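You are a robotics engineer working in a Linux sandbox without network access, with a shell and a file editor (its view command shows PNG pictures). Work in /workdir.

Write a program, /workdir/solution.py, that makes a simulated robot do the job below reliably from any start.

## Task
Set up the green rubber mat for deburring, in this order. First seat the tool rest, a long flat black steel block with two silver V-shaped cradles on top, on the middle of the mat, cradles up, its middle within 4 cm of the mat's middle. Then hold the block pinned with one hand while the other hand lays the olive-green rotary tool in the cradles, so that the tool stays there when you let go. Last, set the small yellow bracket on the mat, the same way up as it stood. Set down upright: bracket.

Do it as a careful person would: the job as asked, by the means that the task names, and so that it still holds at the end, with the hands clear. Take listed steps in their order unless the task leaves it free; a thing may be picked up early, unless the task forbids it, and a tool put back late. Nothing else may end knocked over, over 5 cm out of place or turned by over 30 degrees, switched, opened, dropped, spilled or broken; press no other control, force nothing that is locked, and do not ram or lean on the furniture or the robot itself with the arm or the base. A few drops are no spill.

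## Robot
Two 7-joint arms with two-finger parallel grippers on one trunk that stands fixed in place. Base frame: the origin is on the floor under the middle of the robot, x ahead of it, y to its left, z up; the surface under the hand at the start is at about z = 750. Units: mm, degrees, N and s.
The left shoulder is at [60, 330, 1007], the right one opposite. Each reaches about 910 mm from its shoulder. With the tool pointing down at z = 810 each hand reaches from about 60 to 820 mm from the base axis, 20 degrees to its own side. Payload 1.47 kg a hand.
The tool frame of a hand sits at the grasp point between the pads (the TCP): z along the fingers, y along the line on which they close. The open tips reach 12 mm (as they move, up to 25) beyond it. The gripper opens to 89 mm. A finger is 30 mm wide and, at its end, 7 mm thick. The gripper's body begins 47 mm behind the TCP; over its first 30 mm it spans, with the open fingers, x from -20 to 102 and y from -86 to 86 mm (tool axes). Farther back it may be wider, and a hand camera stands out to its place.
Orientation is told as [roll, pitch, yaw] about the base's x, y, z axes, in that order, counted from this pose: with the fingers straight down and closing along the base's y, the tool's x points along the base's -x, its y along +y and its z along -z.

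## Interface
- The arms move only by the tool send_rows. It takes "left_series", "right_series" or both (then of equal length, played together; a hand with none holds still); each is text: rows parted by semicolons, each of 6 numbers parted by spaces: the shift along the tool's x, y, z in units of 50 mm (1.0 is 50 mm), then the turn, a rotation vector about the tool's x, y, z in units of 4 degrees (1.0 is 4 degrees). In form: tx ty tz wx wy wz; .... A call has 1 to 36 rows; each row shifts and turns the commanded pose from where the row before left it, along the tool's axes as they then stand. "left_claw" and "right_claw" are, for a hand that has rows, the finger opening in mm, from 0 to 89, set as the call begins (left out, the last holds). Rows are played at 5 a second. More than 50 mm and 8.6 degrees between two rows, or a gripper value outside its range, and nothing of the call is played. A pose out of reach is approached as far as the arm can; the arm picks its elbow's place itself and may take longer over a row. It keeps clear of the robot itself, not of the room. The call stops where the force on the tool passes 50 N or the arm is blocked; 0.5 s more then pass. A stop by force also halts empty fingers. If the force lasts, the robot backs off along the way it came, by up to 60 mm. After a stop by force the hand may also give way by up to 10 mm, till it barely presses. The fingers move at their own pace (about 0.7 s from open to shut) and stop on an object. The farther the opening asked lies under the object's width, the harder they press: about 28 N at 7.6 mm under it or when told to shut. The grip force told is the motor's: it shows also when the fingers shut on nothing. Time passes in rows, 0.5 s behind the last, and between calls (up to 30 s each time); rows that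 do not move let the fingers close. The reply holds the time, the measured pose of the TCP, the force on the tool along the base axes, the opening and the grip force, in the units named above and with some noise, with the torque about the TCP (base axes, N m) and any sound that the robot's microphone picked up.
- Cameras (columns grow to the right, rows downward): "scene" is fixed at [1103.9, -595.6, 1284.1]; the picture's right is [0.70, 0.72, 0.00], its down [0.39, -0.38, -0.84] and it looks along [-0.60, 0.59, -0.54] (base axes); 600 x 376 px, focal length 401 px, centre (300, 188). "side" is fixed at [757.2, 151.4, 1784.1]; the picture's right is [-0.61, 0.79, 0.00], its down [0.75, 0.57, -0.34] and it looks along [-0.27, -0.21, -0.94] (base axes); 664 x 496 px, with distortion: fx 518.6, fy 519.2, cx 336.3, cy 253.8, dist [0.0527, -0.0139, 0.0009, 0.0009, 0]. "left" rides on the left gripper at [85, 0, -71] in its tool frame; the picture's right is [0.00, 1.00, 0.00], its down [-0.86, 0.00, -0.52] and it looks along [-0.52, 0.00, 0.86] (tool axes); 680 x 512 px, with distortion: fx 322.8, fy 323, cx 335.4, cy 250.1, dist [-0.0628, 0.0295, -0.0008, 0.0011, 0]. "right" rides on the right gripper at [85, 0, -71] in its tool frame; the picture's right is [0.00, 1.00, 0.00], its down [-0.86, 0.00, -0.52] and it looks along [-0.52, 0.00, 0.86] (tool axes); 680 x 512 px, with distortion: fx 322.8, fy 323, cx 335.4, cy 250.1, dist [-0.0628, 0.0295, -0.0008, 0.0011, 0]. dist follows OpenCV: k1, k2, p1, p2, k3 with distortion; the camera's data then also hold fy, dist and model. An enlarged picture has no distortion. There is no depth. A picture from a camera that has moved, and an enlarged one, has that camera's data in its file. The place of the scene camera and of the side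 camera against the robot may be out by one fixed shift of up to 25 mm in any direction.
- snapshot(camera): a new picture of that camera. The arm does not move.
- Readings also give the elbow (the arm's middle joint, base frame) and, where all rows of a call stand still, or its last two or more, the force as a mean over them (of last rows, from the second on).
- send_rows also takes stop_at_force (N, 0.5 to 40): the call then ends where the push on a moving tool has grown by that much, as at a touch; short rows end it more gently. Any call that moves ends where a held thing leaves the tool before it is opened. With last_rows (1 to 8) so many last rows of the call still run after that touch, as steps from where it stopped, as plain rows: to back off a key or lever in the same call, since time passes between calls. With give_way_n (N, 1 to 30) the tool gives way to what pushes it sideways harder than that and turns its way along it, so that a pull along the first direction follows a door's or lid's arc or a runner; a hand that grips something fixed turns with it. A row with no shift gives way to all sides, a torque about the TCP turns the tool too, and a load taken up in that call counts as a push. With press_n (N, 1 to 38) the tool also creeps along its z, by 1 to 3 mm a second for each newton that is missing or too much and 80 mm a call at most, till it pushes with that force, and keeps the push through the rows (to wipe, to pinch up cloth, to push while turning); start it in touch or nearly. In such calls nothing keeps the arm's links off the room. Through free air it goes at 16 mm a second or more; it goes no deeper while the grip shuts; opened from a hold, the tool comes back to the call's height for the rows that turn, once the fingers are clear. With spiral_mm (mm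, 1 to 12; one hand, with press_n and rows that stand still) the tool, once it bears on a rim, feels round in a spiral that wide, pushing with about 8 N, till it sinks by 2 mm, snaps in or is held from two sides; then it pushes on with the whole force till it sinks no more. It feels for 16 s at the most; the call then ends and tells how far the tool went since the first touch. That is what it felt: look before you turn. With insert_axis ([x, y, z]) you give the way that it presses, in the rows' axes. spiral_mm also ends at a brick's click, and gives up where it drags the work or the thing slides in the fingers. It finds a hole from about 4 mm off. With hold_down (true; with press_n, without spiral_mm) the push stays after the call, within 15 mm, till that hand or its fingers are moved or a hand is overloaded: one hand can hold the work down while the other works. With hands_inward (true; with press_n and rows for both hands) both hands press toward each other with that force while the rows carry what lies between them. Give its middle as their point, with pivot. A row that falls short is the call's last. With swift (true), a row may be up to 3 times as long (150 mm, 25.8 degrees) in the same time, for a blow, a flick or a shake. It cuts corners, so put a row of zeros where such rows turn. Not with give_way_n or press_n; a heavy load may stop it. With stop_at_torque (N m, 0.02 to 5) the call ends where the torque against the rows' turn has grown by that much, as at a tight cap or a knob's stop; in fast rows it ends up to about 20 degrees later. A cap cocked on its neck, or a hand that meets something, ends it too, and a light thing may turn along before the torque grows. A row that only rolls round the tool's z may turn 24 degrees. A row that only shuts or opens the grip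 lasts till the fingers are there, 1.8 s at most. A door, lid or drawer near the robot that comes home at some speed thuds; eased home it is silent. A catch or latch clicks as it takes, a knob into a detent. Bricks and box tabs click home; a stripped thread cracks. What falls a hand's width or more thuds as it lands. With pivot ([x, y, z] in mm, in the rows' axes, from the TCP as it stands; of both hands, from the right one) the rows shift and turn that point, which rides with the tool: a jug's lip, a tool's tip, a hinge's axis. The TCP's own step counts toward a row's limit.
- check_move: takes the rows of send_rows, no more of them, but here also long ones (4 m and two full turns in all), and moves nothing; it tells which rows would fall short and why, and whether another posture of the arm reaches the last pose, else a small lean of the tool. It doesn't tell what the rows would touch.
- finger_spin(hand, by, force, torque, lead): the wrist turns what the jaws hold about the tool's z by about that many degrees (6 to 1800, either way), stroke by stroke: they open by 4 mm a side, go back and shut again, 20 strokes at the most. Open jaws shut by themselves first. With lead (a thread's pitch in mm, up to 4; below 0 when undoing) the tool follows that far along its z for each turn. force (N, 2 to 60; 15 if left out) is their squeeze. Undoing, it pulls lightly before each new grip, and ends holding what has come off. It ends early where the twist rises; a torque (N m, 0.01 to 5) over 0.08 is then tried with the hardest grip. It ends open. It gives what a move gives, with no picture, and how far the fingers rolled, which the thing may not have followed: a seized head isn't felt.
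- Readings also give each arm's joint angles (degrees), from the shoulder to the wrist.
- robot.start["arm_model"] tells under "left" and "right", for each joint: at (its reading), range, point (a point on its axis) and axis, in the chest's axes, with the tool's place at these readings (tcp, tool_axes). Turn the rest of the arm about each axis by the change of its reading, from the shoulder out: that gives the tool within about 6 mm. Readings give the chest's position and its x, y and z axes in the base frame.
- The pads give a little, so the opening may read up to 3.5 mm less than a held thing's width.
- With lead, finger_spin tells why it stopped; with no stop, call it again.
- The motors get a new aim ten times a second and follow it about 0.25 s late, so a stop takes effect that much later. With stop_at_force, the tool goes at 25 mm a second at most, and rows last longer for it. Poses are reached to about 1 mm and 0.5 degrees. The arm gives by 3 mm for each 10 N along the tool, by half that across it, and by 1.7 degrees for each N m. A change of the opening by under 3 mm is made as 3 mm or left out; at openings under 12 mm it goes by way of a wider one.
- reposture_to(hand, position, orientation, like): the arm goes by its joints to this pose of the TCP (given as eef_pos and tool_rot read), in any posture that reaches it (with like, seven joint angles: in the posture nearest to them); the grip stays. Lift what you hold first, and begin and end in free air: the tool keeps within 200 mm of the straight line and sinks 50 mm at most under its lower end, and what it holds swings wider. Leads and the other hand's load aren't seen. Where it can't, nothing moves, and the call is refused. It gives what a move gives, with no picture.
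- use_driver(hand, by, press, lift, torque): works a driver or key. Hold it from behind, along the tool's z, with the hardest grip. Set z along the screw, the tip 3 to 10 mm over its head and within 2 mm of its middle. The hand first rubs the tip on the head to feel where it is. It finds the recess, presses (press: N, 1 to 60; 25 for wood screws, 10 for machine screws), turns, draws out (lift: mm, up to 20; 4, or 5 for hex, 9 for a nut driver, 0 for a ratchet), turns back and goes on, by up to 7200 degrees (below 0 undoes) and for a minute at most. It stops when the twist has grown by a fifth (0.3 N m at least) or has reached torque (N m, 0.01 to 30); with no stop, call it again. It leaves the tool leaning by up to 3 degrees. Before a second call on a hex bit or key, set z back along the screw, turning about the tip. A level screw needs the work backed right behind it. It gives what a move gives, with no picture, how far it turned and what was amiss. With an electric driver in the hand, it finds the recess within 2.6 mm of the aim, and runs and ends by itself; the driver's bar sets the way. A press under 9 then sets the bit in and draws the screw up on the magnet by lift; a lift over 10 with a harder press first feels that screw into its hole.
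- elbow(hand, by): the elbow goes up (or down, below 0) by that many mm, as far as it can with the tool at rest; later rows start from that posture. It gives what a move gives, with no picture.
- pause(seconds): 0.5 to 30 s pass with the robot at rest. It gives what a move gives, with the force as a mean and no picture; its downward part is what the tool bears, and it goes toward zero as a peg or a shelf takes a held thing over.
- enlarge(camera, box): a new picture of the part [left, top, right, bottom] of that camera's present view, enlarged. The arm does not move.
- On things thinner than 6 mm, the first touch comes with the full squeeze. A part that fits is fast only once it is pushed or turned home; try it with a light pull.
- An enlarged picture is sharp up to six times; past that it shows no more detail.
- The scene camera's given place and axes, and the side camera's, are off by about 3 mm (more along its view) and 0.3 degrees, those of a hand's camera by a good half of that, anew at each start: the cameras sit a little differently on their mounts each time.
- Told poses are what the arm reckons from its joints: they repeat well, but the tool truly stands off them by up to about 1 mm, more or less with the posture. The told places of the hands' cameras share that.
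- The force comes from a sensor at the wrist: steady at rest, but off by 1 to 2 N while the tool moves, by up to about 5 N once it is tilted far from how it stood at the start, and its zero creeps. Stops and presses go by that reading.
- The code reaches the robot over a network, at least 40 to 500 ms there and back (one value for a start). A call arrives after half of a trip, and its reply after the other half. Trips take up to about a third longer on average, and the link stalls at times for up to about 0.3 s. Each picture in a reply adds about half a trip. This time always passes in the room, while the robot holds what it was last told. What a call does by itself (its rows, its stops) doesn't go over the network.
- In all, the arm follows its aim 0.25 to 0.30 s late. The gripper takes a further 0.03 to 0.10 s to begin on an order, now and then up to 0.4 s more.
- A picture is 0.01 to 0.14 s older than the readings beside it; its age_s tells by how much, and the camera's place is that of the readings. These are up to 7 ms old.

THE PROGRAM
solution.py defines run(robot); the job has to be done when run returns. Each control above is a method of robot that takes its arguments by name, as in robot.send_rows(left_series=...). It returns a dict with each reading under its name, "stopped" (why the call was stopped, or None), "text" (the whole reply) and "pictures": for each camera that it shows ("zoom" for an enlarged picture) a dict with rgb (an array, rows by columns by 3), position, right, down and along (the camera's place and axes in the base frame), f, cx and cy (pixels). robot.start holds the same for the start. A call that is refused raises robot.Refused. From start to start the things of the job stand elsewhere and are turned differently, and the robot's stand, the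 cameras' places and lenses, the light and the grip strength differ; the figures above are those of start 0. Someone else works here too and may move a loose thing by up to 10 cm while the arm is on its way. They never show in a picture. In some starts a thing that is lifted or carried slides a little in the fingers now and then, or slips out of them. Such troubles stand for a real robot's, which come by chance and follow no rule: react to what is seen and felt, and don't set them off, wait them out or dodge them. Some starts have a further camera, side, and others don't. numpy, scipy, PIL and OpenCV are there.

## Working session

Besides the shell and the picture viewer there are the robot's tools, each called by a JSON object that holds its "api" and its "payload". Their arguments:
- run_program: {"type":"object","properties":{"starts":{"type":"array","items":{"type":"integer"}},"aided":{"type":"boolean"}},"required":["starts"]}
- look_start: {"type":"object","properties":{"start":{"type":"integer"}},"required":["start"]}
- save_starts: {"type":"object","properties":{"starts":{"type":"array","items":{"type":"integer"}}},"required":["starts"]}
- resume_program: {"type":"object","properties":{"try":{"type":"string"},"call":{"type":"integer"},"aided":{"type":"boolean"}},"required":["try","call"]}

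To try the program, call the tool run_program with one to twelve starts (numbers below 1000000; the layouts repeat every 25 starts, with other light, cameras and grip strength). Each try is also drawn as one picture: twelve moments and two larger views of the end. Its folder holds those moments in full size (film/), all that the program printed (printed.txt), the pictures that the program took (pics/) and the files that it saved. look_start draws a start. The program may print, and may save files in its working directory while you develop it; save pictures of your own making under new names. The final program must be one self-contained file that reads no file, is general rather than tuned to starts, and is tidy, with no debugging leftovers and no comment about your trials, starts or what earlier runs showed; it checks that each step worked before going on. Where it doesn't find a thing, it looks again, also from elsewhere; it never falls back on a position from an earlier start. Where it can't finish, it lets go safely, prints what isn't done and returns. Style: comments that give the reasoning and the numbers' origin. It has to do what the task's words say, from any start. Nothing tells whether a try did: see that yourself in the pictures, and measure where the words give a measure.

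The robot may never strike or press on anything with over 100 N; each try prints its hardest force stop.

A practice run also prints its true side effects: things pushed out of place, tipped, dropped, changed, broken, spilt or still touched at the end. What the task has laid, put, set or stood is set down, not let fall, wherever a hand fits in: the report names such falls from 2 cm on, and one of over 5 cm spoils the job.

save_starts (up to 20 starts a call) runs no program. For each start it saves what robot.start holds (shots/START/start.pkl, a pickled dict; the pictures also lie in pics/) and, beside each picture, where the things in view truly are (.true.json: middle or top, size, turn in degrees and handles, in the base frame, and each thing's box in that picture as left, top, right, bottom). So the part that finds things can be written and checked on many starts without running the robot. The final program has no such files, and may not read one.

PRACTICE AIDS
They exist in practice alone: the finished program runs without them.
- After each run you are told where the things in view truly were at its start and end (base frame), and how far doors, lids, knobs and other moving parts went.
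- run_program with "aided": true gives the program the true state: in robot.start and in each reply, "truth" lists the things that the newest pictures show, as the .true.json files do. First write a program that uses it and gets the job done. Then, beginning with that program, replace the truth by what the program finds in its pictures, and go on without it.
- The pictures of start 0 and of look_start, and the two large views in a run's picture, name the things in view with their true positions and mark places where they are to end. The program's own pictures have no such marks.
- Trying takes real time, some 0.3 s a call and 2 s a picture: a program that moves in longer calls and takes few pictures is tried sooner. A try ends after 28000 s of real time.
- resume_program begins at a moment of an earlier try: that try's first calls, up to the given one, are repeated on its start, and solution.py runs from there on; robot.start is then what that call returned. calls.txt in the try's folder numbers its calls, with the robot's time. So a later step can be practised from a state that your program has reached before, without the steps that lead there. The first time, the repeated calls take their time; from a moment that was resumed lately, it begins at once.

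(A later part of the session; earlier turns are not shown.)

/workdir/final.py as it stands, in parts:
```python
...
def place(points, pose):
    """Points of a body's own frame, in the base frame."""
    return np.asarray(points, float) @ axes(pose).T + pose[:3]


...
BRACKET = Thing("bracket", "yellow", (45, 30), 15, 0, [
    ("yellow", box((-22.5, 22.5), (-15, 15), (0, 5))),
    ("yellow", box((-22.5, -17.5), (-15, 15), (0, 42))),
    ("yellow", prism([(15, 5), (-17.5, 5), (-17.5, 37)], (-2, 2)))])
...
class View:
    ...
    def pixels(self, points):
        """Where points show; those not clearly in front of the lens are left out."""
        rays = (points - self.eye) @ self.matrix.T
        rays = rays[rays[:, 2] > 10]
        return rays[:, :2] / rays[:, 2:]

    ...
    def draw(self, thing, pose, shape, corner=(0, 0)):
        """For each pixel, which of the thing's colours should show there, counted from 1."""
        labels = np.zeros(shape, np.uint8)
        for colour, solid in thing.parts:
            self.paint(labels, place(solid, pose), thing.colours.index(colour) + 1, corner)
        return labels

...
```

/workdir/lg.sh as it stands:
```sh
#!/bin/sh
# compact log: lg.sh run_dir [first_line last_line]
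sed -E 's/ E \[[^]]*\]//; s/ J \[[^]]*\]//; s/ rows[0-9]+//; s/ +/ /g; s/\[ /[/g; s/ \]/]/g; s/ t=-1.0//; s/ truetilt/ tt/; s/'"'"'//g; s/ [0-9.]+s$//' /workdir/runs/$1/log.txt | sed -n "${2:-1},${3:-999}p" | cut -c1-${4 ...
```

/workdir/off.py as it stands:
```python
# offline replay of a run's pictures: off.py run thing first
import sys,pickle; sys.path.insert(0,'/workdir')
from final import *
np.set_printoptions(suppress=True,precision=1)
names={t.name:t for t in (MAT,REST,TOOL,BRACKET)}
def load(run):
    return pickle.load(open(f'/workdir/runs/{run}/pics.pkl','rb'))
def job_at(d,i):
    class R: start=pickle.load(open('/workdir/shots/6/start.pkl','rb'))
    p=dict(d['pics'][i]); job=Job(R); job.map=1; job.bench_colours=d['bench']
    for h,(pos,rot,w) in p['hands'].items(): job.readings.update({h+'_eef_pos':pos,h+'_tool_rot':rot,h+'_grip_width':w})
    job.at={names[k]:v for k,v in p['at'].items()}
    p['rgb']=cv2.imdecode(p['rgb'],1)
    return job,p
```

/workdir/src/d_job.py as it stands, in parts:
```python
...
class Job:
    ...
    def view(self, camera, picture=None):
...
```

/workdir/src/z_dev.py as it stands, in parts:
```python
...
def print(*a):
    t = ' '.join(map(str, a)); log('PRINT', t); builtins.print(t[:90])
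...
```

{"api": "run_program", "payload": {"starts": [6,10,13,14,15,16,17,18,19], "aided": true}}

```text
start 6: the program ran to its end; ended at 172 s after 105 calls; force stops 0; side effects: none; picture: runs/018_start6/film.png
truly, at the start (base frame, mm): iron rest middle [335.0, -210.0, 774.0], turned -18.0 degrees; green craft mat middle [595.0, -128.0, 751.0], turned -90.0 degrees; rotary tool middle [358.0, -10.0, 769.0], turned -90.0 degrees; iron rest top [335.0, -210.0, 778.0], turned -18.0 degrees; rough bracket middle [551.0, 219.0, 771.0], turned -1.0 degrees; filament tube middle [606.0, -544.0, 1097.0]; feeder tube middle [755.0, -485.0, 1129.0]; rotary tool power switch middle [364.0, -10.0, 793.0], turned to -7.0 degrees (shut -7.0, open 7.0); computer mouse middle [415.0, -478.0, 765.0], turned -96.0 degrees; grinding stone middle [264.0, -10.0, 767.0], turned to 0.0 degrees (shut 0.0, open 360.0); orange test lead middle [794.0, -410.0, 753.0]; desk printer print head middle [587.0, -704.0, 924.0], slid to 0.0 (shut 0.0, open 140.0); desk printer gantry middle [641.0, -704.0, 896.0], slid to -0.0 (shut 0.0, open 240.0); laptop lid middle [440.0, 470.0, 774.0], turned to -0.0 degrees (shut 0.0, open 115.0); usb stick middle [650.0, 430.0, 803.0], turned -90.0 degrees; green organiser box right clip middle [941.0, -265.0, 831.0], turned to 0.0 degrees (shut 0.0, open 80.0)
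truly, at the end (base frame, mm): iron rest middle [599.0, -131.0, 776.0], turned -158.0 degrees; green craft mat middle [596.0, -128.0, 751.0], turned -90.0 degrees; rotary tool middle [590.0, -112.0, 812.0], turned -158.0 degrees; iron rest top [599.0, -131.0, 780.0], turned -158.0 degrees; rough bracket middle [540.0, 60.0, 773.0], turned -2.0 degrees; grinding stone middle [555.0, -25.0, 810.0], turned to 0.0 degrees (shut 0.0, open 360.0); rotary tool power switch middle [593.0, -117.0, 835.0], turned to -7.0 degrees (shut -7.0, open 7.0); computer mouse middle [415.0, -478.0, 765.0], turned -96.0 degrees; filament tube middle [606.0, -544.0, 1097.0]; feeder tube middle [755.0, -485.0, 1129.0]; desk printer print head middle [587.0, -704.0, 924.0], slid to 0.0 (shut 0.0, open 140.0)
truly, parts that move: rotary tool power switch turns from -7 (shut) to 7 (open) degrees: -7 at the start, -7 to -7 on the way, -7 at the end; grinding stone turns from 0 (shut) to 360 (open) degrees: 0 at the start, 0 to 0 on the way, 0 at the end; desk printer print head slides from 0 (shut) to 140 (open) mm: 0 at the start, 0 to 0 on the way, 0 at the end; desk printer gantry slides from 0 (shut) to 240 (open) mm: -0 at the start, -0 to -0 on the way, -0 at the end; laptop lid turns from 0 (shut) to 115 (open) degrees: -0 at the start, -0 to -0 on the way, -0 at the end; green organiser box right clip turns from 0 (shut) to 80 (open) degrees: 0 at the start, 0 to 0 on the way, 0 at the end; green organiser box left clip turns from 0 (shut) to 80 (open) degrees: 0 at the start, 0 to 0 on the way, 0 at the end; blue spring clamp jaw turns from 0 (shut) to 38 (open) degrees: -0 at the start, -0 to -0 on the way, -0 at the end
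Setback: stopped in row 1 (right hand): the held thing left the tool; the commanded pose i
Setback: stopped in row 6 (right hand): the held thing left the tool; the commanded pose i
Done: the rest is seated, the tool lies in its cradles and the bracket stands on the mat.

start 10: the program ran to its end; ended at 158 s after 96 calls; force stops 0; side effects: none; picture: runs/018_start10/film.png
truly, at the start (base frame, mm): iron rest middle [386.0, -227.0, 774.0], turned 157.0 degrees; green craft mat middle [645.0, -28.0, 751.0], turned -90.0 degrees; rotary tool middle [408.0, 90.0, 769.0], turned -90.0 degrees; iron rest top [386.0, -227.0, 778.0], turned 157.0 degrees; rough bracket middle [467.0, 330.0, 771.0], turned -160.0 degrees; rotary tool power switch middle [414.0, 90.0, 793.0], turned to -7.0 degrees (shut -7.0, open 7.0); grinding stone middle [314.0, 90.0, 767.0], turned to 0.0 degrees (shut 0.0, open 360.0); computer mouse middle [465.0, -378.0, 765.0], turned -96.0 degrees; filament tube middle [656.0, -444.0, 1097.0]; feeder tube middle [805.0, -385.0, 1129.0]
truly, at the end (base frame, mm): iron rest middle [651.0, -31.0, 776.0], turned -159.0 degrees; green craft mat middle [647.0, -28.0, 751.0], turned -90.0 degrees; rotary tool middle [644.0, -12.0, 812.0], turned -159.0 degrees; iron rest top [651.0, -31.0, 780.0], turned -159.0 degrees; rough bracket middle [520.0, 159.0, 773.0], turned -161.0 degrees; grinding stone middle [610.0, 75.0, 810.0], turned to -0.3 degrees (shut 0.0, open 360.0); rotary tool power switch middle [646.0, -18.0, 835.0], turned to -7.0 degrees (shut -7.0, open 7.0); computer mouse middle [465.0, -378.0, 765.0], turned -96.0 degrees; filament tube middle [656.0, -444.0, 1097.0]
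truly, parts that move: rotary tool power switch turns from -7 (shut) to 7 (open) degrees: -7 at the start, -7 to -7 on the way, -7 at the end; grinding stone turns from 0 (shut) to 360 (open) degrees: 0 at the start, -0.3 to 0 on the way, -0.3 at the end; laptop lid turns from 0 (shut) to 115 (open) degrees: -0 at the start, -0 to -0 on the way, -0 at the end; belt tension knob turns from 0 (shut) to 360 (open) degrees: 0 at the start, 0 to 0 on the way, 0 at the end; green organiser box left clip turns from 0 (shut) to 80 (open) degrees: 0 at the start, 0 to 0 on the way, 0 at the end; green organiser box right clip turns from 0 (shut) to 80 (open) degrees: 0 at the start, 0 to 0 on the way, 0 at the end; blue spring clamp jaw turns from 0 (shut) to 38 (open) degrees: -0 at the start, -0 to -0 on the way, -0 at the end; green organiser box lid turns from 0 (shut) to 110 (open) degrees: -0 at the start, -0 to -0 on the way, -0 at the end
Setback: the rotary tool has slid too far in the fingers
Done: the rest is seated, the tool lies in its cradles and the bracket stands on the mat.

start 13: the program ran to its end; ended at 126 s after 80 calls; force stops 0; side effects: none; picture: runs/018_start13/film.png
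truly, at the start (base frame, mm): iron rest middle [322.0, -148.0, 774.0], turned 15.0 degrees; green craft mat middle [595.0, -28.0, 751.0], turned -90.0 degrees; rotary tool middle [358.0, 90.0, 769.0], turned -90.0 degrees; iron rest top [322.0, -148.0, 778.0], turned 15.0 degrees; rough bracket middle [533.0, 269.0, 771.0], turned 126.0 degrees; usb cable middle [795.0, 325.0, 753.0]; filament tube middle [606.0, -444.0, 1097.0]; rotary tool power switch middle [364.0, 90.0, 793.0], turned to -7.0 degrees (shut -7.0, open 7.0); computer mouse middle [415.0, -378.0, 765.0], turned -96.0 degrees; usb stick middle [650.0, 530.0, 803.0], turned -90.0 degrees; usb hub middle [650.0, 530.0, 765.0], turned -90.0 degrees; grinding stone middle [264.0, 90.0, 767.0], turned to 0.0 degrees (shut 0.0, open 360.0); parts packet middle [1028.0, 216.0, 956.0], turned -82.0 degrees; blue spring clamp middle [971.0, 68.0, 813.0], turned -90.0 degrees; parts packet middle [1034.0, 203.0, 963.0], turned -97.0 degrees; laptop lid middle [440.0, 570.0, 774.0], turned to -0.0 degrees (shut 0.0, open 115.0)
truly, at the end (base frame, mm): iron rest middle [596.0, -27.0, 776.0], turned -158.0 degrees; green craft mat middle [596.0, -28.0, 751.0], turned -90.0 degrees; rotary tool middle [589.0, -9.0, 812.0], turned -158.0 degrees; iron rest top [596.0, -27.0, 780.0], turned -158.0 degrees; rough bracket middle [540.0, 160.0, 773.0], turned 125.0 degrees; grinding stone middle [554.0, 78.0, 810.0], turned to -0.0 degrees (shut 0.0, open 360.0); rotary tool power switch middle [592.0, -15.0, 835.0], turned to -7.0 degrees (shut -7.0, open 7.0); computer mouse middle [415.0, -378.0, 765.0], turned -96.0 degrees; filament tube middle [606.0, -444.0, 1097.0]; desk printer print head middle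 [587.0, -604.0, 924.0], slid to 0.0 (shut 0.0, open 140.0)
truly, parts that move: rotary tool power switch turns from -7 (shut) to 7 (open) degrees: -7 at the start, -7 to -7 on the way, -7 at the end; grinding stone turns from 0 (shut) to 360 (open) degrees: 0 at the start, 0 to 0 on the way, -0 at the end; laptop lid turns from 0 (shut) to 115 (open) degrees: -0 at the start, -0 to -0 on the way, -0 at the end; desk printer print head slides from 0 (shut) to 140 (open) mm: 0 at the start, 0 to 0 on the way, 0 at the end; green organiser box left clip turns from 0 (shut) to 80 (open) degrees: 0 at the start, 0 to 0 on the way, 0 at the end; green organiser box right clip turns from 0 (shut) to 80 (open) degrees: 0 at the start, 0 to 0 on the way, 0 at the end; blue spring clamp jaw turns from 0 (shut) to 38 (open) degrees: -0 at the start, -0 to -0 on the way, -0 at the end; green organiser box lid turns from 0 (shut) to 110 (open) degrees: -0 at the start, -0 to -0 on the way, -0 at the end
Done: the rest is seated, the tool lies in its cradles and the bracket stands on the mat.

start 14: the program ran to its end; ended at 174 s after 120 calls; force stops 0; side effects: none; picture: runs/018_start14/film.png
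truly, at the start (base frame, mm): iron rest middle [449.0, -192.0, 774.0], turned -8.0 degrees; green craft mat middle [695.0, -28.0, 751.0], turned -90.0 degrees; rotary tool middle [458.0, 90.0, 769.0], turned -90.0 degrees; iron rest top [449.0, -192.0, 778.0], turned -8.0 degrees; rough bracket middle [456.0, 175.0, 771.0], turned -167.0 degrees; rotary tool power switch middle [464.0, 90.0, 793.0], turned to -7.0 degrees (shut -7.0, open 7.0); grinding stone middle [364.0, 90.0, 767.0], turned to 0.0 degrees (shut 0.0, open 360.0); computer mouse middle [515.0, -378.0, 765.0], turned -96.0 degrees; filament tube middle [706.0, -444.0, 1097.0]
truly, at the end (base frame, mm): iron rest middle [698.0, -29.0, 776.0], turned -158.0 degrees; green craft mat middle [696.0, -28.0, 751.0], turned -90.0 degrees; rotary tool middle [690.0, -9.0, 812.0], turned -158.0 degrees; iron rest top [698.0, -29.0, 780.0], turned -158.0 degrees; rough bracket middle [576.0, 159.0, 773.0], turned -169.0 degrees; grinding stone middle [654.0, 78.0, 810.0], turned to -0.2 degrees (shut 0.0, open 360.0); rotary tool power switch middle [692.0, -14.0, 835.0], turned to -7.0 degrees (shut -7.0, open 7.0); computer mouse middle [515.0, -378.0, 765.0], turned -96.0 degrees; filament tube middle [706.0, -444.0, 1097.0]
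truly, parts that move: rotary tool power switch turns from -7 (shut) to 7 (open) degrees: -7 at the start, -7 to -7 on the way, -7 at the end; grinding stone turns from 0 (shut) to 360 (open) degrees: 0 at the start, -0.2 to 0 on the way, -0.2 at the end; laptop lid turns from 0 (shut) to 115 (open) degrees: -0 at the start, -0 to -0 on the way, -0 at the end; belt tension knob turns from 0 (shut) to 360 (open) degrees: 0 at the start, 0 to 0 on the way, 0 at the end; green organiser box left clip turns from 0 (shut) to 80 (open) degrees: 0 at the start, 0 to 0 on the way, 0 at the end; blue spring clamp jaw turns from 0 (shut) to 38 (open) degrees: -0 at the start, -0 to -0 on the way, -0 at the end; green organiser box lid turns from 0 (shut) to 110 (open) degrees: -0 at the start, -0 to -0 on the way, -0 at the end
Setback: stopped in row 17 (right hand): the held thing left the tool; the commanded pose 
Setback: the rotary tool has slid too far in the fingers
Done: the rest is seated, the tool lies in its cradles and the bracket stands on the mat.

start 15: the program ran to its end; ended at 135 s after 76 calls; force stops 0; side effects: none; picture: runs/018_start15/film.png
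truly, at the start (base frame, mm): iron rest middle [381.0, -214.0, 774.0], turned -173.0 degrees; green craft mat middle [645.0, -78.0, 751.0], turned -90.0 degrees; rotary tool middle [408.0, 40.0, 769.0], turned -90.0 degrees; iron rest top [381.0, -214.0, 778.0], turned -173.0 degrees; rough bracket middle [574.0, 286.0, 771.0], turned 6.0 degrees; rotary tool power switch middle [414.0, 40.0, 793.0], turned to -7.0 degrees (shut -7.0, open 7.0); grinding stone middle [314.0, 40.0, 767.0], turned to 0.0 degrees (shut 0.0, open 360.0); filament tube middle [656.0, -494.0, 1097.0]; computer mouse middle [465.0, -428.0, 765.0], turned -96.0 degrees
truly, at the end (base frame, mm): iron rest middle [650.0, -80.0, 776.0], turned -158.0 degrees; green craft mat middle [646.0, -78.0, 751.0], turned -90.0 degrees; rotary tool middle [642.0, -62.0, 812.0], turned -158.0 degrees; iron rest top [650.0, -80.0, 780.0], turned -158.0 degrees; rough bracket middle [580.0, 119.0, 773.0], turned 5.0 degrees; grinding stone middle [607.0, 25.0, 810.0], turned to 0.0 degrees (shut 0.0, open 360.0); rotary tool power switch middle [645.0, -68.0, 835.0], turned to -7.0 degrees (shut -7.0, open 7.0); computer mouse middle [465.0, -428.0, 765.0], turned -96.0 degrees; filament tube middle [656.0, -494.0, 1097.0]
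truly, parts that move: rotary tool power switch turns from -7 (shut) to 7 (open) degrees: -7 at the start, -7 to -7 on the way, -7 at the end; grinding stone turns from 0 (shut) to 360 (open) degrees: 0 at the start, 0 to 0 on the way, 0 at the end; laptop lid turns from 0 (shut) to 115 (open) degrees: -0 at the start, -0 to -0 on the way, -0 at the end; green organiser box left clip turns from 0 (shut) to 80 (open) degrees: 0 at the start, 0 to 0 on the way, 0 at the end; green organiser box right clip turns from 0 (shut) to 80 (open) degrees: 0 at the start, 0 to 0 on the way, 0 at the end; blue spring clamp jaw turns from 0 (shut) to 38 (open) degrees: -0 at the start, -0 to -0 on the way, -0 at the end; green organiser box lid turns from 0 (shut) to 110 (open) degrees: -0 at the start, -0 to -0 on the way, -0 at the end
Done: the rest is seated, the tool lies in its cradles and the bracket stands on the mat.

start 16: the program ran to its end; ended at 149 s after 81 calls; force stops 0; side effects: none; picture: runs/018_start16/film.png
truly, at the start (base frame, mm): iron rest middle [331.0, -170.0, 774.0], turned -30.0 degrees; green craft mat middle [595.0, -78.0, 751.0], turned -90.0 degrees; rotary tool middle [358.0, 40.0, 769.0], turned -90.0 degrees; iron rest top [331.0, -170.0, 778.0], turned -30.0 degrees; rough bracket middle [523.0, 244.0, 771.0], turned 47.0 degrees; rotary tool power switch middle [364.0, 40.0, 793.0], turned to -7.0 degrees (shut -7.0, open 7.0); filament tube middle [606.0, -494.0, 1097.0]; grinding stone middle [264.0, 40.0, 767.0], turned to 0.0 degrees (shut 0.0, open 360.0); computer mouse middle [415.0, -428.0, 765.0], turned -96.0 degrees; feeder tube middle [755.0, -435.0, 1129.0]; laptop lid middle [440.0, 520.0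, 774.0], turned to -0.0 degrees (shut 0.0, open 115.0); laptop middle [440.0, 520.0, 758.0], turned -90.0 degrees; usb stick middle [650.0, 480.0, 803.0], turned -90.0 degrees
truly, at the end (base frame, mm): iron rest middle [598.0, -80.0, 776.0], turned -158.0 degrees; green craft mat middle [596.0, -78.0, 751.0], turned -90.0 degrees; rotary tool middle [591.0, -62.0, 812.0], turned -158.0 degrees; iron rest top [598.0, -80.0, 780.0], turned -158.0 degrees; rough bracket middle [521.0, 119.0, 773.0], turned 45.0 degrees; grinding stone middle [555.0, 25.0, 810.0], turned to -0.0 degrees (shut 0.0, open 360.0); rotary tool power switch middle [593.0, -67.0, 835.0], turned to -7.0 degrees (shut -7.0, open 7.0); computer mouse middle [415.0, -428.0, 765.0], turned -96.0 degrees; filament tube middle [606.0, -494.0, 1097.0]; feeder tube middle [755.0, -435.0, 1129.0]; desk printer print head middle [587.0, -654.0, 924.0], slid to 0.0 (shut 0.0, open 140.0)
truly, parts that move: rotary tool power switch turns from -7 (shut) to 7 (open) degrees: -7 at the start, -7 to -7 on the way, -7 at the end; grinding stone turns from 0 (shut) to 360 (open) degrees: 0 at the start, 0 to 0 on the way, -0 at the end; laptop lid turns from 0 (shut) to 115 (open) degrees: -0 at the start, -0 to -0 on the way, -0 at the end; desk printer print head slides from 0 (shut) to 140 (open) mm: 0 at the start, 0 to 0 on the way, 0 at the end; green organiser box left clip turns from 0 (shut) to 80 (open) degrees: 0 at the start, 0 to 0 on the way, 0 at the end; green organiser box right clip turns from 0 (shut) to 80 (open) degrees: 0 at the start, 0 to 0 on the way, 0 at the end; blue spring clamp jaw turns from 0 (shut) to 38 (open) degrees: -0 at the start, -0 to -0 on the way, -0 at the end
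Done: the rest is seated, the tool lies in its cradles and the bracket stands on the mat.

start 17: the program ran to its end; ended at 140 s after 77 calls; force stops 0; side effects: none; picture: runs/018_start17/film.png
truly, at the start (base frame, mm): iron rest middle [421.0, -275.0, 774.0], turned -7.0 degrees; green craft mat middle [695.0, -178.0, 751.0], turned -90.0 degrees; rotary tool middle [458.0, -60.0, 769.0], turned -90.0 degrees; iron rest top [421.0, -275.0, 778.0], turned -7.0 degrees; rough bracket middle [590.0, 168.0, 771.0], turned 143.0 degrees; rotary tool power switch middle [464.0, -60.0, 793.0], turned to -7.0 degrees (shut -7.0, open 7.0); grinding stone middle [364.0, -60.0, 767.0], turned to 0.0 degrees (shut 0.0, open 360.0); computer mouse middle [515.0, -528.0, 765.0], turned -96.0 degrees
truly, at the end (base frame, mm): iron rest middle [699.0, -181.0, 776.0], turned -158.0 degrees; green craft mat middle [696.0, -178.0, 751.0], turned -90.0 degrees; rotary tool middle [691.0, -162.0, 812.0], turned -158.0 degrees; iron rest top [699.0, -181.0, 780.0], turned -158.0 degrees; rough bracket middle [600.0, 19.0, 773.0], turned 144.0 degrees; grinding stone middle [656.0, -75.0, 810.0], turned to -0.0 degrees (shut 0.0, open 360.0); rotary tool power switch middle [694.0, -167.0, 835.0], turned to -7.0 degrees (shut -7.0, open 7.0); computer mouse middle [515.0, -528.0, 765.0], turned -96.0 degrees; filament tube middle [706.0, -594.0, 1097.0]
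truly, parts that move: rotary tool power switch turns from -7 (shut) to 7 (open) degrees: -7 at the start, -7 to -7 on the way, -7 at the end; grinding stone turns from 0 (shut) to 360 (open) degrees: 0 at the start, 0 to 0 on the way, -0 at the end; laptop lid turns from 0 (shut) to 115 (open) degrees: -0 at the start, -0 to -0 on the way, -0 at the end; green organiser box left clip turns from 0 (shut) to 80 (open) degrees: 0 at the start, 0 to 0 on the way, 0 at the end; green organiser box right clip turns from 0 (shut) to 80 (open) degrees: 0 at the start, 0 to 0 on the way, 0 at the end; blue spring clamp jaw turns from 0 (shut) to 38 (open) degrees: -0 at the start, -0 to -0 on the way, -0 at the end; green organiser box lid turns from 0 (shut) to 110 (open) degrees: -0 at the start, -0 to -0 on the way, -0 at the end
Done: the rest is seated, the tool lies in its cradles and the bracket stands on the mat.

start 18: the program ran to its end; ended at 142 s after 83 calls; force stops 0; side effects: none; picture: runs/018_start18/film.png
truly, at the start (base frame, mm): iron rest middle [350.0, -100.0, 774.0], turned 0.0 degrees; green craft mat middle [595.0, 22.0, 751.0], turned -90.0 degrees; rotary tool middle [358.0, 140.0, 769.0], turned -90.0 degrees; iron rest top [350.0, -100.0, 778.0], turned 0.0 degrees; rough bracket middle [378.0, 340.0, 771.0], turned 40.0 degrees; filament tube middle [606.0, -394.0, 1097.0]; rotary tool power switch middle [364.0, 140.0, 793.0], turned to -7.0 degrees (shut -7.0, open 7.0); computer mouse middle [415.0, -328.0, 765.0], turned -96.0 degrees; grinding stone middle [264.0, 140.0, 767.0], turned to 0.0 degrees (shut 0.0, open 360.0); feeder tube middle [755.0, -335.0, 1129.0]; desk printer print head middle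 [587.0, -554.0, 924.0], slid to 0.0 (shut 0.0, open 140.0)
truly, at the end (base frame, mm): iron rest middle [598.0, 19.0, 776.0], turned -158.0 degrees; green craft mat middle [596.0, 22.0, 751.0], turned -90.0 degrees; rotary tool middle [591.0, 38.0, 812.0], turned -158.0 degrees; iron rest top [598.0, 19.0, 780.0], turned -158.0 degrees; rough bracket middle [478.0, 219.0, 773.0], turned 41.0 degrees; grinding stone middle [555.0, 125.0, 810.0], turned to 0.1 degrees (shut 0.0, open 360.0); rotary tool power switch middle [593.0, 33.0, 835.0], turned to -7.0 degrees (shut -7.0, open 7.0); computer mouse middle [415.0, -328.0, 765.0], turned -96.0 degrees; filament tube middle [606.0, -394.0, 1097.0]; feeder tube middle [755.0, -335.0, 1129.0]; desk printer print head middle [587.0, -554.0, 924.0], slid to 0.0 (shut 0.0, open 140.0)
truly, parts that move: rotary tool power switch turns from -7 (shut) to 7 (open) degrees: -7 at the start, -7 to -7 on the way, -7 at the end; grinding stone turns from 0 (shut) to 360 (open) degrees: 0 at the start, 0 to 0.1 on the way, 0.1 at the end; desk printer print head slides from 0 (shut) to 140 (open) mm: 0 at the start, 0 to 0 on the way, 0 at the end; laptop lid turns from 0 (shut) to 115 (open) degrees: -0 at the start, -0 to -0 on the way, -0 at the end; green organiser box left clip turns from 0 (shut) to 80 (open) degrees: 0 at the start, 0 to 0 on the way, 0 at the end; blue spring clamp jaw turns from 0 (shut) to 38 (open) degrees: -0 at the start, -0 to -0 on the way, -0 at the end; green organiser box lid turns from 0 (shut) to 110 (open) degrees: -0 at the start, -0 to -0 on the way, -0 at the end
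Done: the rest is seated, the tool lies in its cradles and the bracket stands on the mat.

start 19: the program ran to its end; ended at 158 s after 95 calls; force stops 0; side effects: none; picture: runs/018_start19/film.png
truly, at the start (base frame, mm): iron rest middle [385.0, -181.0, 774.0], turned 15.0 degrees; green craft mat middle [645.0, -128.0, 751.0], turned -90.0 degrees; rotary tool middle [408.0, -10.0, 769.0], turned -90.0 degrees; iron rest top [385.0, -181.0, 778.0], turned 15.0 degrees; rough bracket middle [370.0, 67.0, 771.0], turned 161.0 degrees; rotary tool power switch middle [414.0, -10.0, 793.0], turned to -7.0 degrees (shut -7.0, open 7.0); grinding stone middle [314.0, -10.0, 767.0], turned to 0.0 degrees (shut 0.0, open 360.0); computer mouse middle [465.0, -478.0, 765.0], turned -96.0 degrees; filament tube middle [656.0, -544.0, 1097.0]
truly, at the end (base frame, mm): iron rest middle [647.0, -131.0, 776.0], turned -158.0 degrees; green craft mat middle [646.0, -128.0, 751.0], turned -90.0 degrees; rotary tool middle [640.0, -114.0, 812.0], turned -158.0 degrees; iron rest top [647.0, -131.0, 780.0], turned -158.0 degrees; rough bracket middle [519.0, 60.0, 773.0], turned 159.0 degrees; grinding stone middle [604.0, -27.0, 810.0], turned to 0.0 degrees (shut 0.0, open 360.0); rotary tool power switch middle [642.0, -119.0, 835.0], turned to -7.0 degrees (shut -7.0, open 7.0); computer mouse middle [465.0, -478.0, 765.0], turned -96.0 degrees; filament tube middle [656.0, -544.0, 1097.0]
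truly, parts that move: rotary tool power switch turns from -7 (shut) to 7 (open) degrees: -7 at the start, -7 to -7 on the way, -7 at the end; grinding stone turns from 0 (shut) to 360 (open) degrees: 0 at the start, 0 to 0 on the way, 0 at the end; laptop lid turns from 0 (shut) to 115 (open) degrees: -0 at the start, -0 to -0 on the way, -0 at the end; green organiser box left clip turns from 0 (shut) to 80 (open) degrees: 0 at the start, 0 to 0 on the way, 0 at the end; green organiser box right clip turns from 0 (shut) to 80 (open) degrees: 0 at the start, 0 to 0 on the way, 0 at the end; blue spring clamp jaw turns from 0 (shut) to 38 (open) degrees: -0 at the start, -0 to -0 on the way, -0 at the end; green organiser box lid turns from 0 (shut) to 110 (open) degrees: -0 at the start, -0 to -0 on the way, -0 at the end
Done: the rest is seated, the tool lies in its cradles and the bracket stands on the mat.
```

```bash
cd /workdir && grep -h LAYING runs/018*/log.txt | sed -E 's/ +/ /g' | cut -c1-140; grep -c SHIFT_TOOL runs/018*/log.txt | tr '\n' ' '; grep -c REPOS runs/018*/log.txt | cut -d: -f2 | tr '\n' ' '; grep -h "SEE.*None" runs/018*/log.txt | cut -c1-160; grep -h TAKE runs/01[148]*/log.txt | sort | uniq -c
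```

```text
 LAYING [642.1 -14.4 824.6 291.4 30.2] hand [545.3 -53.5 800. -69. 30.2] true slide [-0.7 1.2 -1.5 0. ]
 LAYING [642.7 -13.9 824.6 291.4 30.2] hand [642.6 -13.8 847.3 -68.4 30.2] true slide [-1.1 1.1 0.2 0. ]
 LAYING [589.6 -12.5 826.8 292. 31.2] hand [490.8 -51.5 798.8 -68.1 29.9] true slide [-2.1 0.2 -1.3 0. ]
 LAYING [589. -11.6 827.6 292. 31.1] hand [589.1 -13.1 850.1 -68.2 31.1] true slide [-2.7 0.9 -0.7 1. ]
 LAYING [690.4 -14.9 828.6 292.4 29.9] hand [592. -53.6 798.5 -67.7 29.9] true slide [-3.2 0.4 -1. 0. ]
 LAYING [689. -13.8 825.8 292.4 29.9] hand [690.1 -14.2 853. -67.2 29.9] true slide [-3.4 1.6 -0.5 0. ]
 LAYING [642.5 -62.1 825.1 292.3 30.2] hand [ 547.7 -103. 799.2 -67.6 30.2] true slide [ 0.2 -0.7 -1.7 0. ]
 LAYING [641.9 -62.9 824.8 292.3 30.2] hand [641.9 -62.7 849. -67.6 30.2] true slide [-1.5 -0.3 -1.5 0. ]
 LAYING [590.5 -64.3 825.2 292.3 30.1] hand [ 496.9 -103.3 799.3 -67.9 30.1] true slide [-1.6 1.1 -1.8 1. ]
 LAYING [590.4 -64.1 825.7 292.3 30.2] hand [590.9 -64.6 849.4 -67.9 30.2] true slide [-1.9 1.1 -1.9 0. ]
 LAYING [ 692.7 -164. 827.3 292.7 30.5] hand [ 593.4 -204.4 799.3 -67.7 30. ] true slide [-0. -0.3 -0.8 0. ]
 LAYING [ 691.8 -162.1 825.8 292.7 30.5] hand [ 693. -164.3 851.3 -67.2 30.5] true slide [-0.3 -0.8 -0.9 1. ]
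 LAYING [590.6 34.4 828.8 292.3 29.8] hand [495. -3.8 799.6 -67.8 29.8] true slide [-2.4 0.3 -1. 0. ]
 LAYING [590.2 34.5 828.2 292.3 29.8] hand [591.3 33.9 851.8 -67.7 29.8] true slide [-2.4 1. -0.2 0. ]
 LAYING [ 639.1 -115.8 828. -67.1 29.8] hand [ 542.6 -157.1 799.2 -67.2 29.8] true slide [-1.1 -1.2 -0.6 0. ]
 LAYING [ 638.4 -116.4 827.7 -67.1 29.9] hand [ 638.2 -115.2 851.3 -67.1 29.9] true slide [-1.6 0.7 -0.7 0. ]
 LAYING [ 591.1 -114.5 829.2 292.2 30.2] hand [ 494.5 -154.1 799.8 -67.8 30.2] true slide [-0.8 -0.1 -1.3 0. ]
 LAYING [ 590.2 -113.4 826.6 292.2 30. ] hand [ 591.7 -114.7 852.1 -68. 30.3] true slide [-1.4 -0. -1.6 0. ]
runs/018_start10/log.txt:1 runs/018_start13/log.txt:1 runs/018_start14/log.txt:1 runs/018_start15/log.txt:1 runs/018_start16/log.txt:1 runs/018_start17/log.txt:1 runs/018_start18/log.txt:1 runs/018_start19/log.txt:1 runs/018_start6/log.txt:1 0 1 1 0 1 1 1 1 2    SEE mat None {'in sight': 0.52, 'teal': 0.97, 'ring': 1.0} 0.1s
   SEE bracket None {'in sight': 0.2, 'yellow': 0.57, 'ring': 1.0} 0.4s
   SEE bracket None {'in sight': 1.0, 'yellow': 0.37, 'ring': 0.95} 0.6s
   SEE bracket None {'in sight': 1.0, 'yellow': 0.3, 'ring': 0.96} 0.6s
     11  TAKE bracket (-6, 2, 0, 0, 50, 30)
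      1  TAKE bracket (-6, 2, 180, 0, 44, 30)
     12  TAKE bracket (-6, 2, 180, 0, 50, 30)
      2  TAKE bracket (4, 7.5, 0, 0, 20, 4)
      1  TAKE bracket (4, 7.5, 180, 0, 20, 4)
     16  TAKE rotary tool (-3, -16, 0, 15, 56, 36)
     23  TAKE rotary tool (-3, -16, 0, 30, 60, 36)
      4  TAKE rotary tool (-3, -16, 180, 15, 56, 36)
     21  TAKE tool rest (0, 0.3, 0, 0, 80, 60)
      5  TAKE tool rest (0, 0.3, 180, 0, 80, 60)
```

View /workdir/runs/018_start10/film.png

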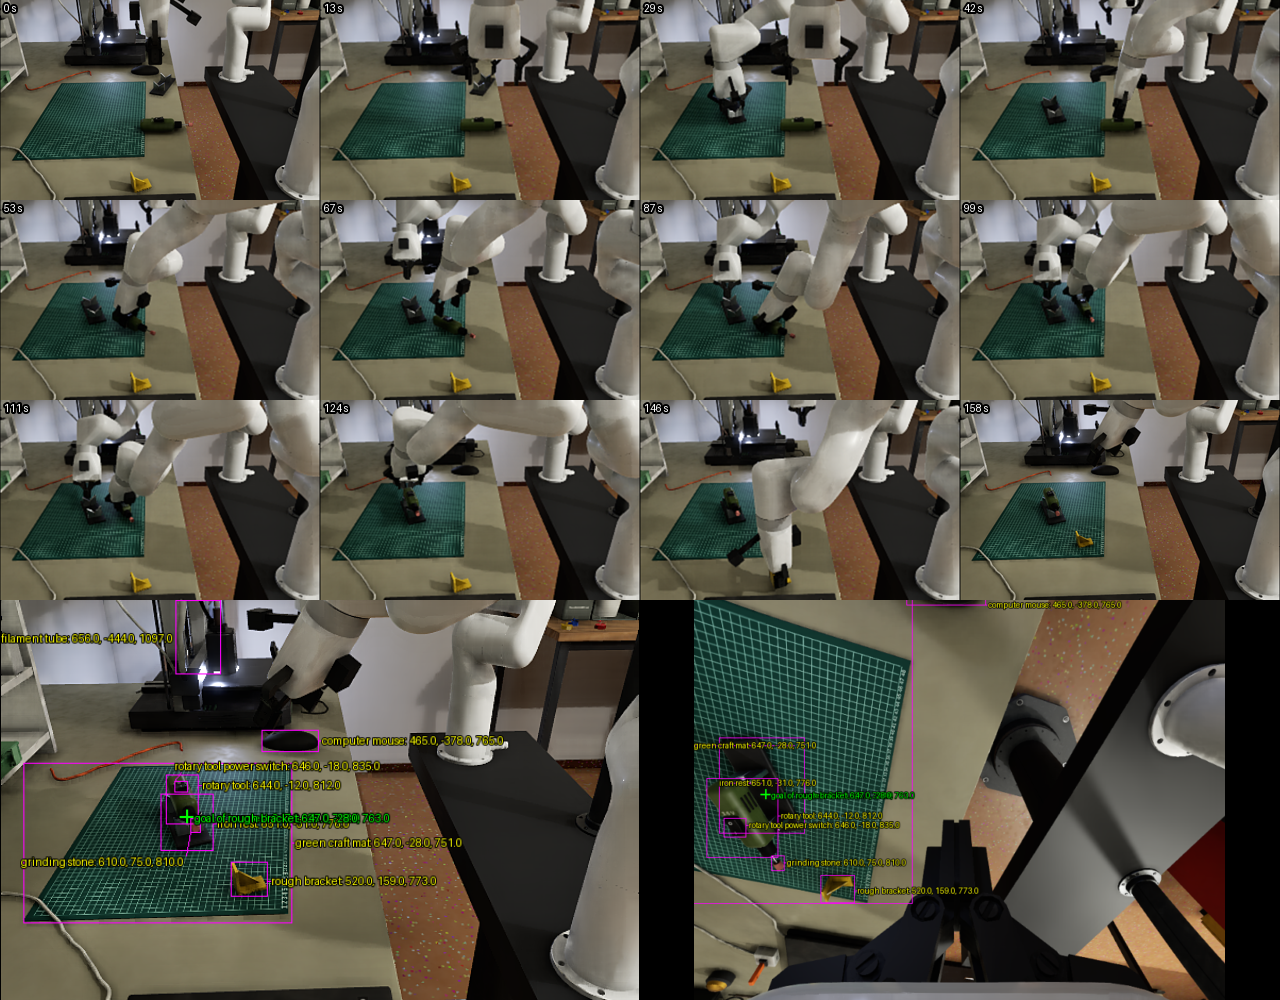

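```bash
cd /workdir && grep -B2 -A4 "SEE.*None" runs/018*/log.txt | sed -E 's/ E \[[^]]*\]//; s/ J \[[^]]*\]//; s/ +/ /g; s/runs.018_//; s/.log.txt//' | cut -c1-170
```

```text
start13-SURVEY
start13: SEE mat None {'in sight': 0.52, 'teal': 0.97, 'ring': 1.0} 0.1s
start13- SEE mat [596.6 -27.3 750. 0. 0. ] err [1.6 0.7 0. 0. ] truetilt 0.0 {'in sight': 0.89, 'teal': 0.92, 'ring': 1.0} 0.1s
start13- #1 R t=1.6 rows3 [ 326.1 -197.6 1049.4] [ 0. -0.2 1.2] F [-0.1 -0.1 -0.4] w 88.8 0.0 
start13- #2 pic0 right t=-1.0
start13- SEE tool rest [ 324.2 -148.8 750. 105.3 0. ] err [-1.3 -1.9 0. 0.3] truetilt 0.0 {'in sight': 1.0, 'black': 0.84, 'steel': 0.84, 'silver': 0.65, 'ring': 1.0} 0.6
--
start18- #64 L t=110.0 rows11 [374.6 335.4 836.3] [ 0.1 0.1 40.5] F [-0.2 0.2 0.2] w 49.6 0.1 
start18- #65 pic13 left t=-1.0
start18: SEE bracket None {'in sight': 0.2, 'yellow': 0.57, 'ring': 1.0} 0.4s
start18- #66 L t=115.6 rows20 [361.6 338.6 919.7] [ -0.3 24.9 -178.2] F [ 0.2 0.5 -0.2] w 88.3 0.1 
start18- #67 pic14 left t=-1.0
start18- SEE bracket [454.4 344.3 750. 42.3 0. ] err [ 3.3 1.4 0. -0.7] truetilt 0.0 {'in sight': 1.0, 'yellow': 0.96, 'ring': 1.0} 0.6s
start18- #68 L t=118.7 rows7 [450.7 340.1 834.5] [ 0. -0.3 -137.8] F [0.4 0.2 0.2] w 49.6 0.0 
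--
start19- #20 L t=39.8 rows13 [374. 63.3 834.9] [ -0.2 0.2 159. ] F [0.1 0. 0.3] w 49.9 0.1 
start19- #21 pic4 left t=-1.0
start19: SEE bracket None {'in sight': 1.0, 'yellow': 0.37, 'ring': 0.95} 0.6s
start19- #22 L t=42.6 rows5 [356.6 78.9 919.5] [ 0. 25. 139.8] F [0.5 0.3 0.2] w 88.8 0.0 
start19- #23 pic5 left t=-1.0
start19- SEE bracket [372.2 67.3 750. 160.9 0. ] err [-2. -1. 0. -0.1] truetilt 0.0 {'in sight': 1.0, 'yellow': 0.97, 'ring': 1.0} 0.4s
start19- #24 L t=45.2 rows5 [378.1 64.9 834.4] [ 0.1 -0.3 160.4] F [ 0.3 -0.3 0. ] w 49.9 0.1 
start19- #25 pic6 left t=-1.0
start19: SEE bracket None {'in sight': 1.0, 'yellow': 0.3, 'ring': 0.96} 0.6s
start19- #26 L t=48.1 rows5 [357.9 79.1 919.4] [ 0.2 25. 140.2] F [0.7 0.2 0.3] w 88.8 0.1 
start19- #27 pic7 left t=-1.0
start19- SEE bracket [372.2 67.6 750. 161.3 0. ] err [-1.9 -1.3 0. 0.3] truetilt 0.0 {'in sight': 1.0, 'yellow': 0.96, 'ring': 1.0} 0.6s
start19- #28 L t=51.1 rows5 [378.4 65.8 834.3] [ -0.2 0.1 161.2] F [-0.5 0.1 0. ] w 49.9 0.1 
```

```bash
cd /workdir && sh lg.sh 018_start19 28 50 | cut -c1-150; python3 - <<'E'
from off import *
d=load('018_start19')
ims=[]
for i in (4,5):
    job,p=job_at(d,i); v=job.view(p['cam'],p)
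    ims.append(p['rgb'][...,::-1])
    px=v.pixels(place(np.vstack(BRACKET.solids),job.at[BRACKET])); print(px.min(0),px.max(0))
    lab=v.draw(BRACKET,job.at[BRACKET],v.seen.shape)>0
    c=(v.colours-job.bench_colours['left'])[lab&(v.seen>0)]
    print(np.percentile(c,[5,25,50,75,95],axis=0).round(2).tolist(), job.bench_colours)
    ims.append(cv2.cvtColor(((v.evidence['yellow']+1)*127*v.seen).astype(np.uint8),cv2.COLOR_GRAY2BGR))
cv2.imwrite('v/a.png',cv2.resize(np.vstack([np.hstack(ims[:2]),np.hstack(ims[2:])]),None,fx=.75,fy=.75))
E
```

```text
 #18 R t=34.8 [643.9 -129.3 831.1] [0. 0.1 112.3] F [-0.5 0.2 0.] w 87.6 0.0 
 #19 pic3 right
 SEE tool rest [646. -129.7 752. -67. 0.] err [-1.2 0.5 0. 1.] tt 0.0 {in sight: 1.0, black: 0.75, steel: 0.49, silver: 0.33, ring: 1.0}
LAY_TOOL
 CHOOSE None
 #20 L t=39.8 [374. 63.3 834.9] [-0.2 0.2 159.] F [0.1 0. 0.3] w 49.9 0.1 
 #21 pic4 left
 SEE bracket None {in sight: 1.0, yellow: 0.37, ring: 0.95}
 #22 L t=42.6 [356.6 78.9 919.5] [0. 25. 139.8] F [0.5 0.3 0.2] w 88.8 0.0 
 #23 pic5 left
 SEE bracket [372.2 67.3 750. 160.9 0.] err [-2. -1. 0. -0.1] tt 0.0 {in sight: 1.0, yellow: 0.97, ring: 1.0}
 #24 L t=45.2 [378.1 64.9 834.4] [0.1 -0.3 160.4] F [0.3 -0.3 0.] w 49.9 0.1 
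 #25 pic6 left
 SEE bracket None {in sight: 1.0, yellow: 0.3, ring: 0.96}
 #26 L t=48.1 [357.9 79.1 919.4] [0.2 25. 140.2] F [0.7 0.2 0.3] w 88.8 0.1 
 #27 pic7 left
 SEE bracket [372.2 67.6 750. 161.3 0.] err [-1.9 -1.3 0. 0.3] tt 0.0 {in sight: 1.0, yellow: 0.96, ring: 1.0}
 #28 L t=51.1 [378.4 65.8 834.3] [-0.2 0.1 161.2] F [-0.5 0.1 0.] w 49.9 0.1 
 #29 pic8 left
 SEE bracket [370.9 68.4 750. 161.4 0.] err [-0.4 -1.6 0. 0.4] tt 0.0 {in sight: 1.0, yellow: 0.44, ring: 0.95}
 TAKE bracket (-6, 2, 180, 0, 50, 30)
 #30 L t=53.1 [376.4 67. 835.7] [0.3 0.1 161.7] F [-0.1 -0.3 0.] w 49.9 0.1 
 #31 L t=56.3 [375.6 66. 776.1] [-0.2 0.2 161.7] F [0.2 0. 0.1] w 49.9 0.1 
[297.3 206.6] [370.3 282. ]
[[-0.01, -1.57, -1.31], [0.07, -1.4, -0.84], [0.13, -0.68, -0.15], [0.21, -0.27, 0.47], [0.23, 0.06, 0.59]] {'left': array([ 0. , -0.2,  4.7], dtype=float32), 'right': array([ 0. , -0.2,  4.7], dtype=float32)}
[305.5 218.6] [361.8 281.8]
[[0.05, -1.6, -0.26], [0.11, -1.23, 0.01], [0.15, -1.08, 0.23], [0.19, -0.85, 0.39], [0.22, -0.21, 0.52]] {'left': array([ 0. , -0.2,  4.7], dtype=float32), 'right': array([ 0. , -0.2,  4.7], dtype=float32)}
```

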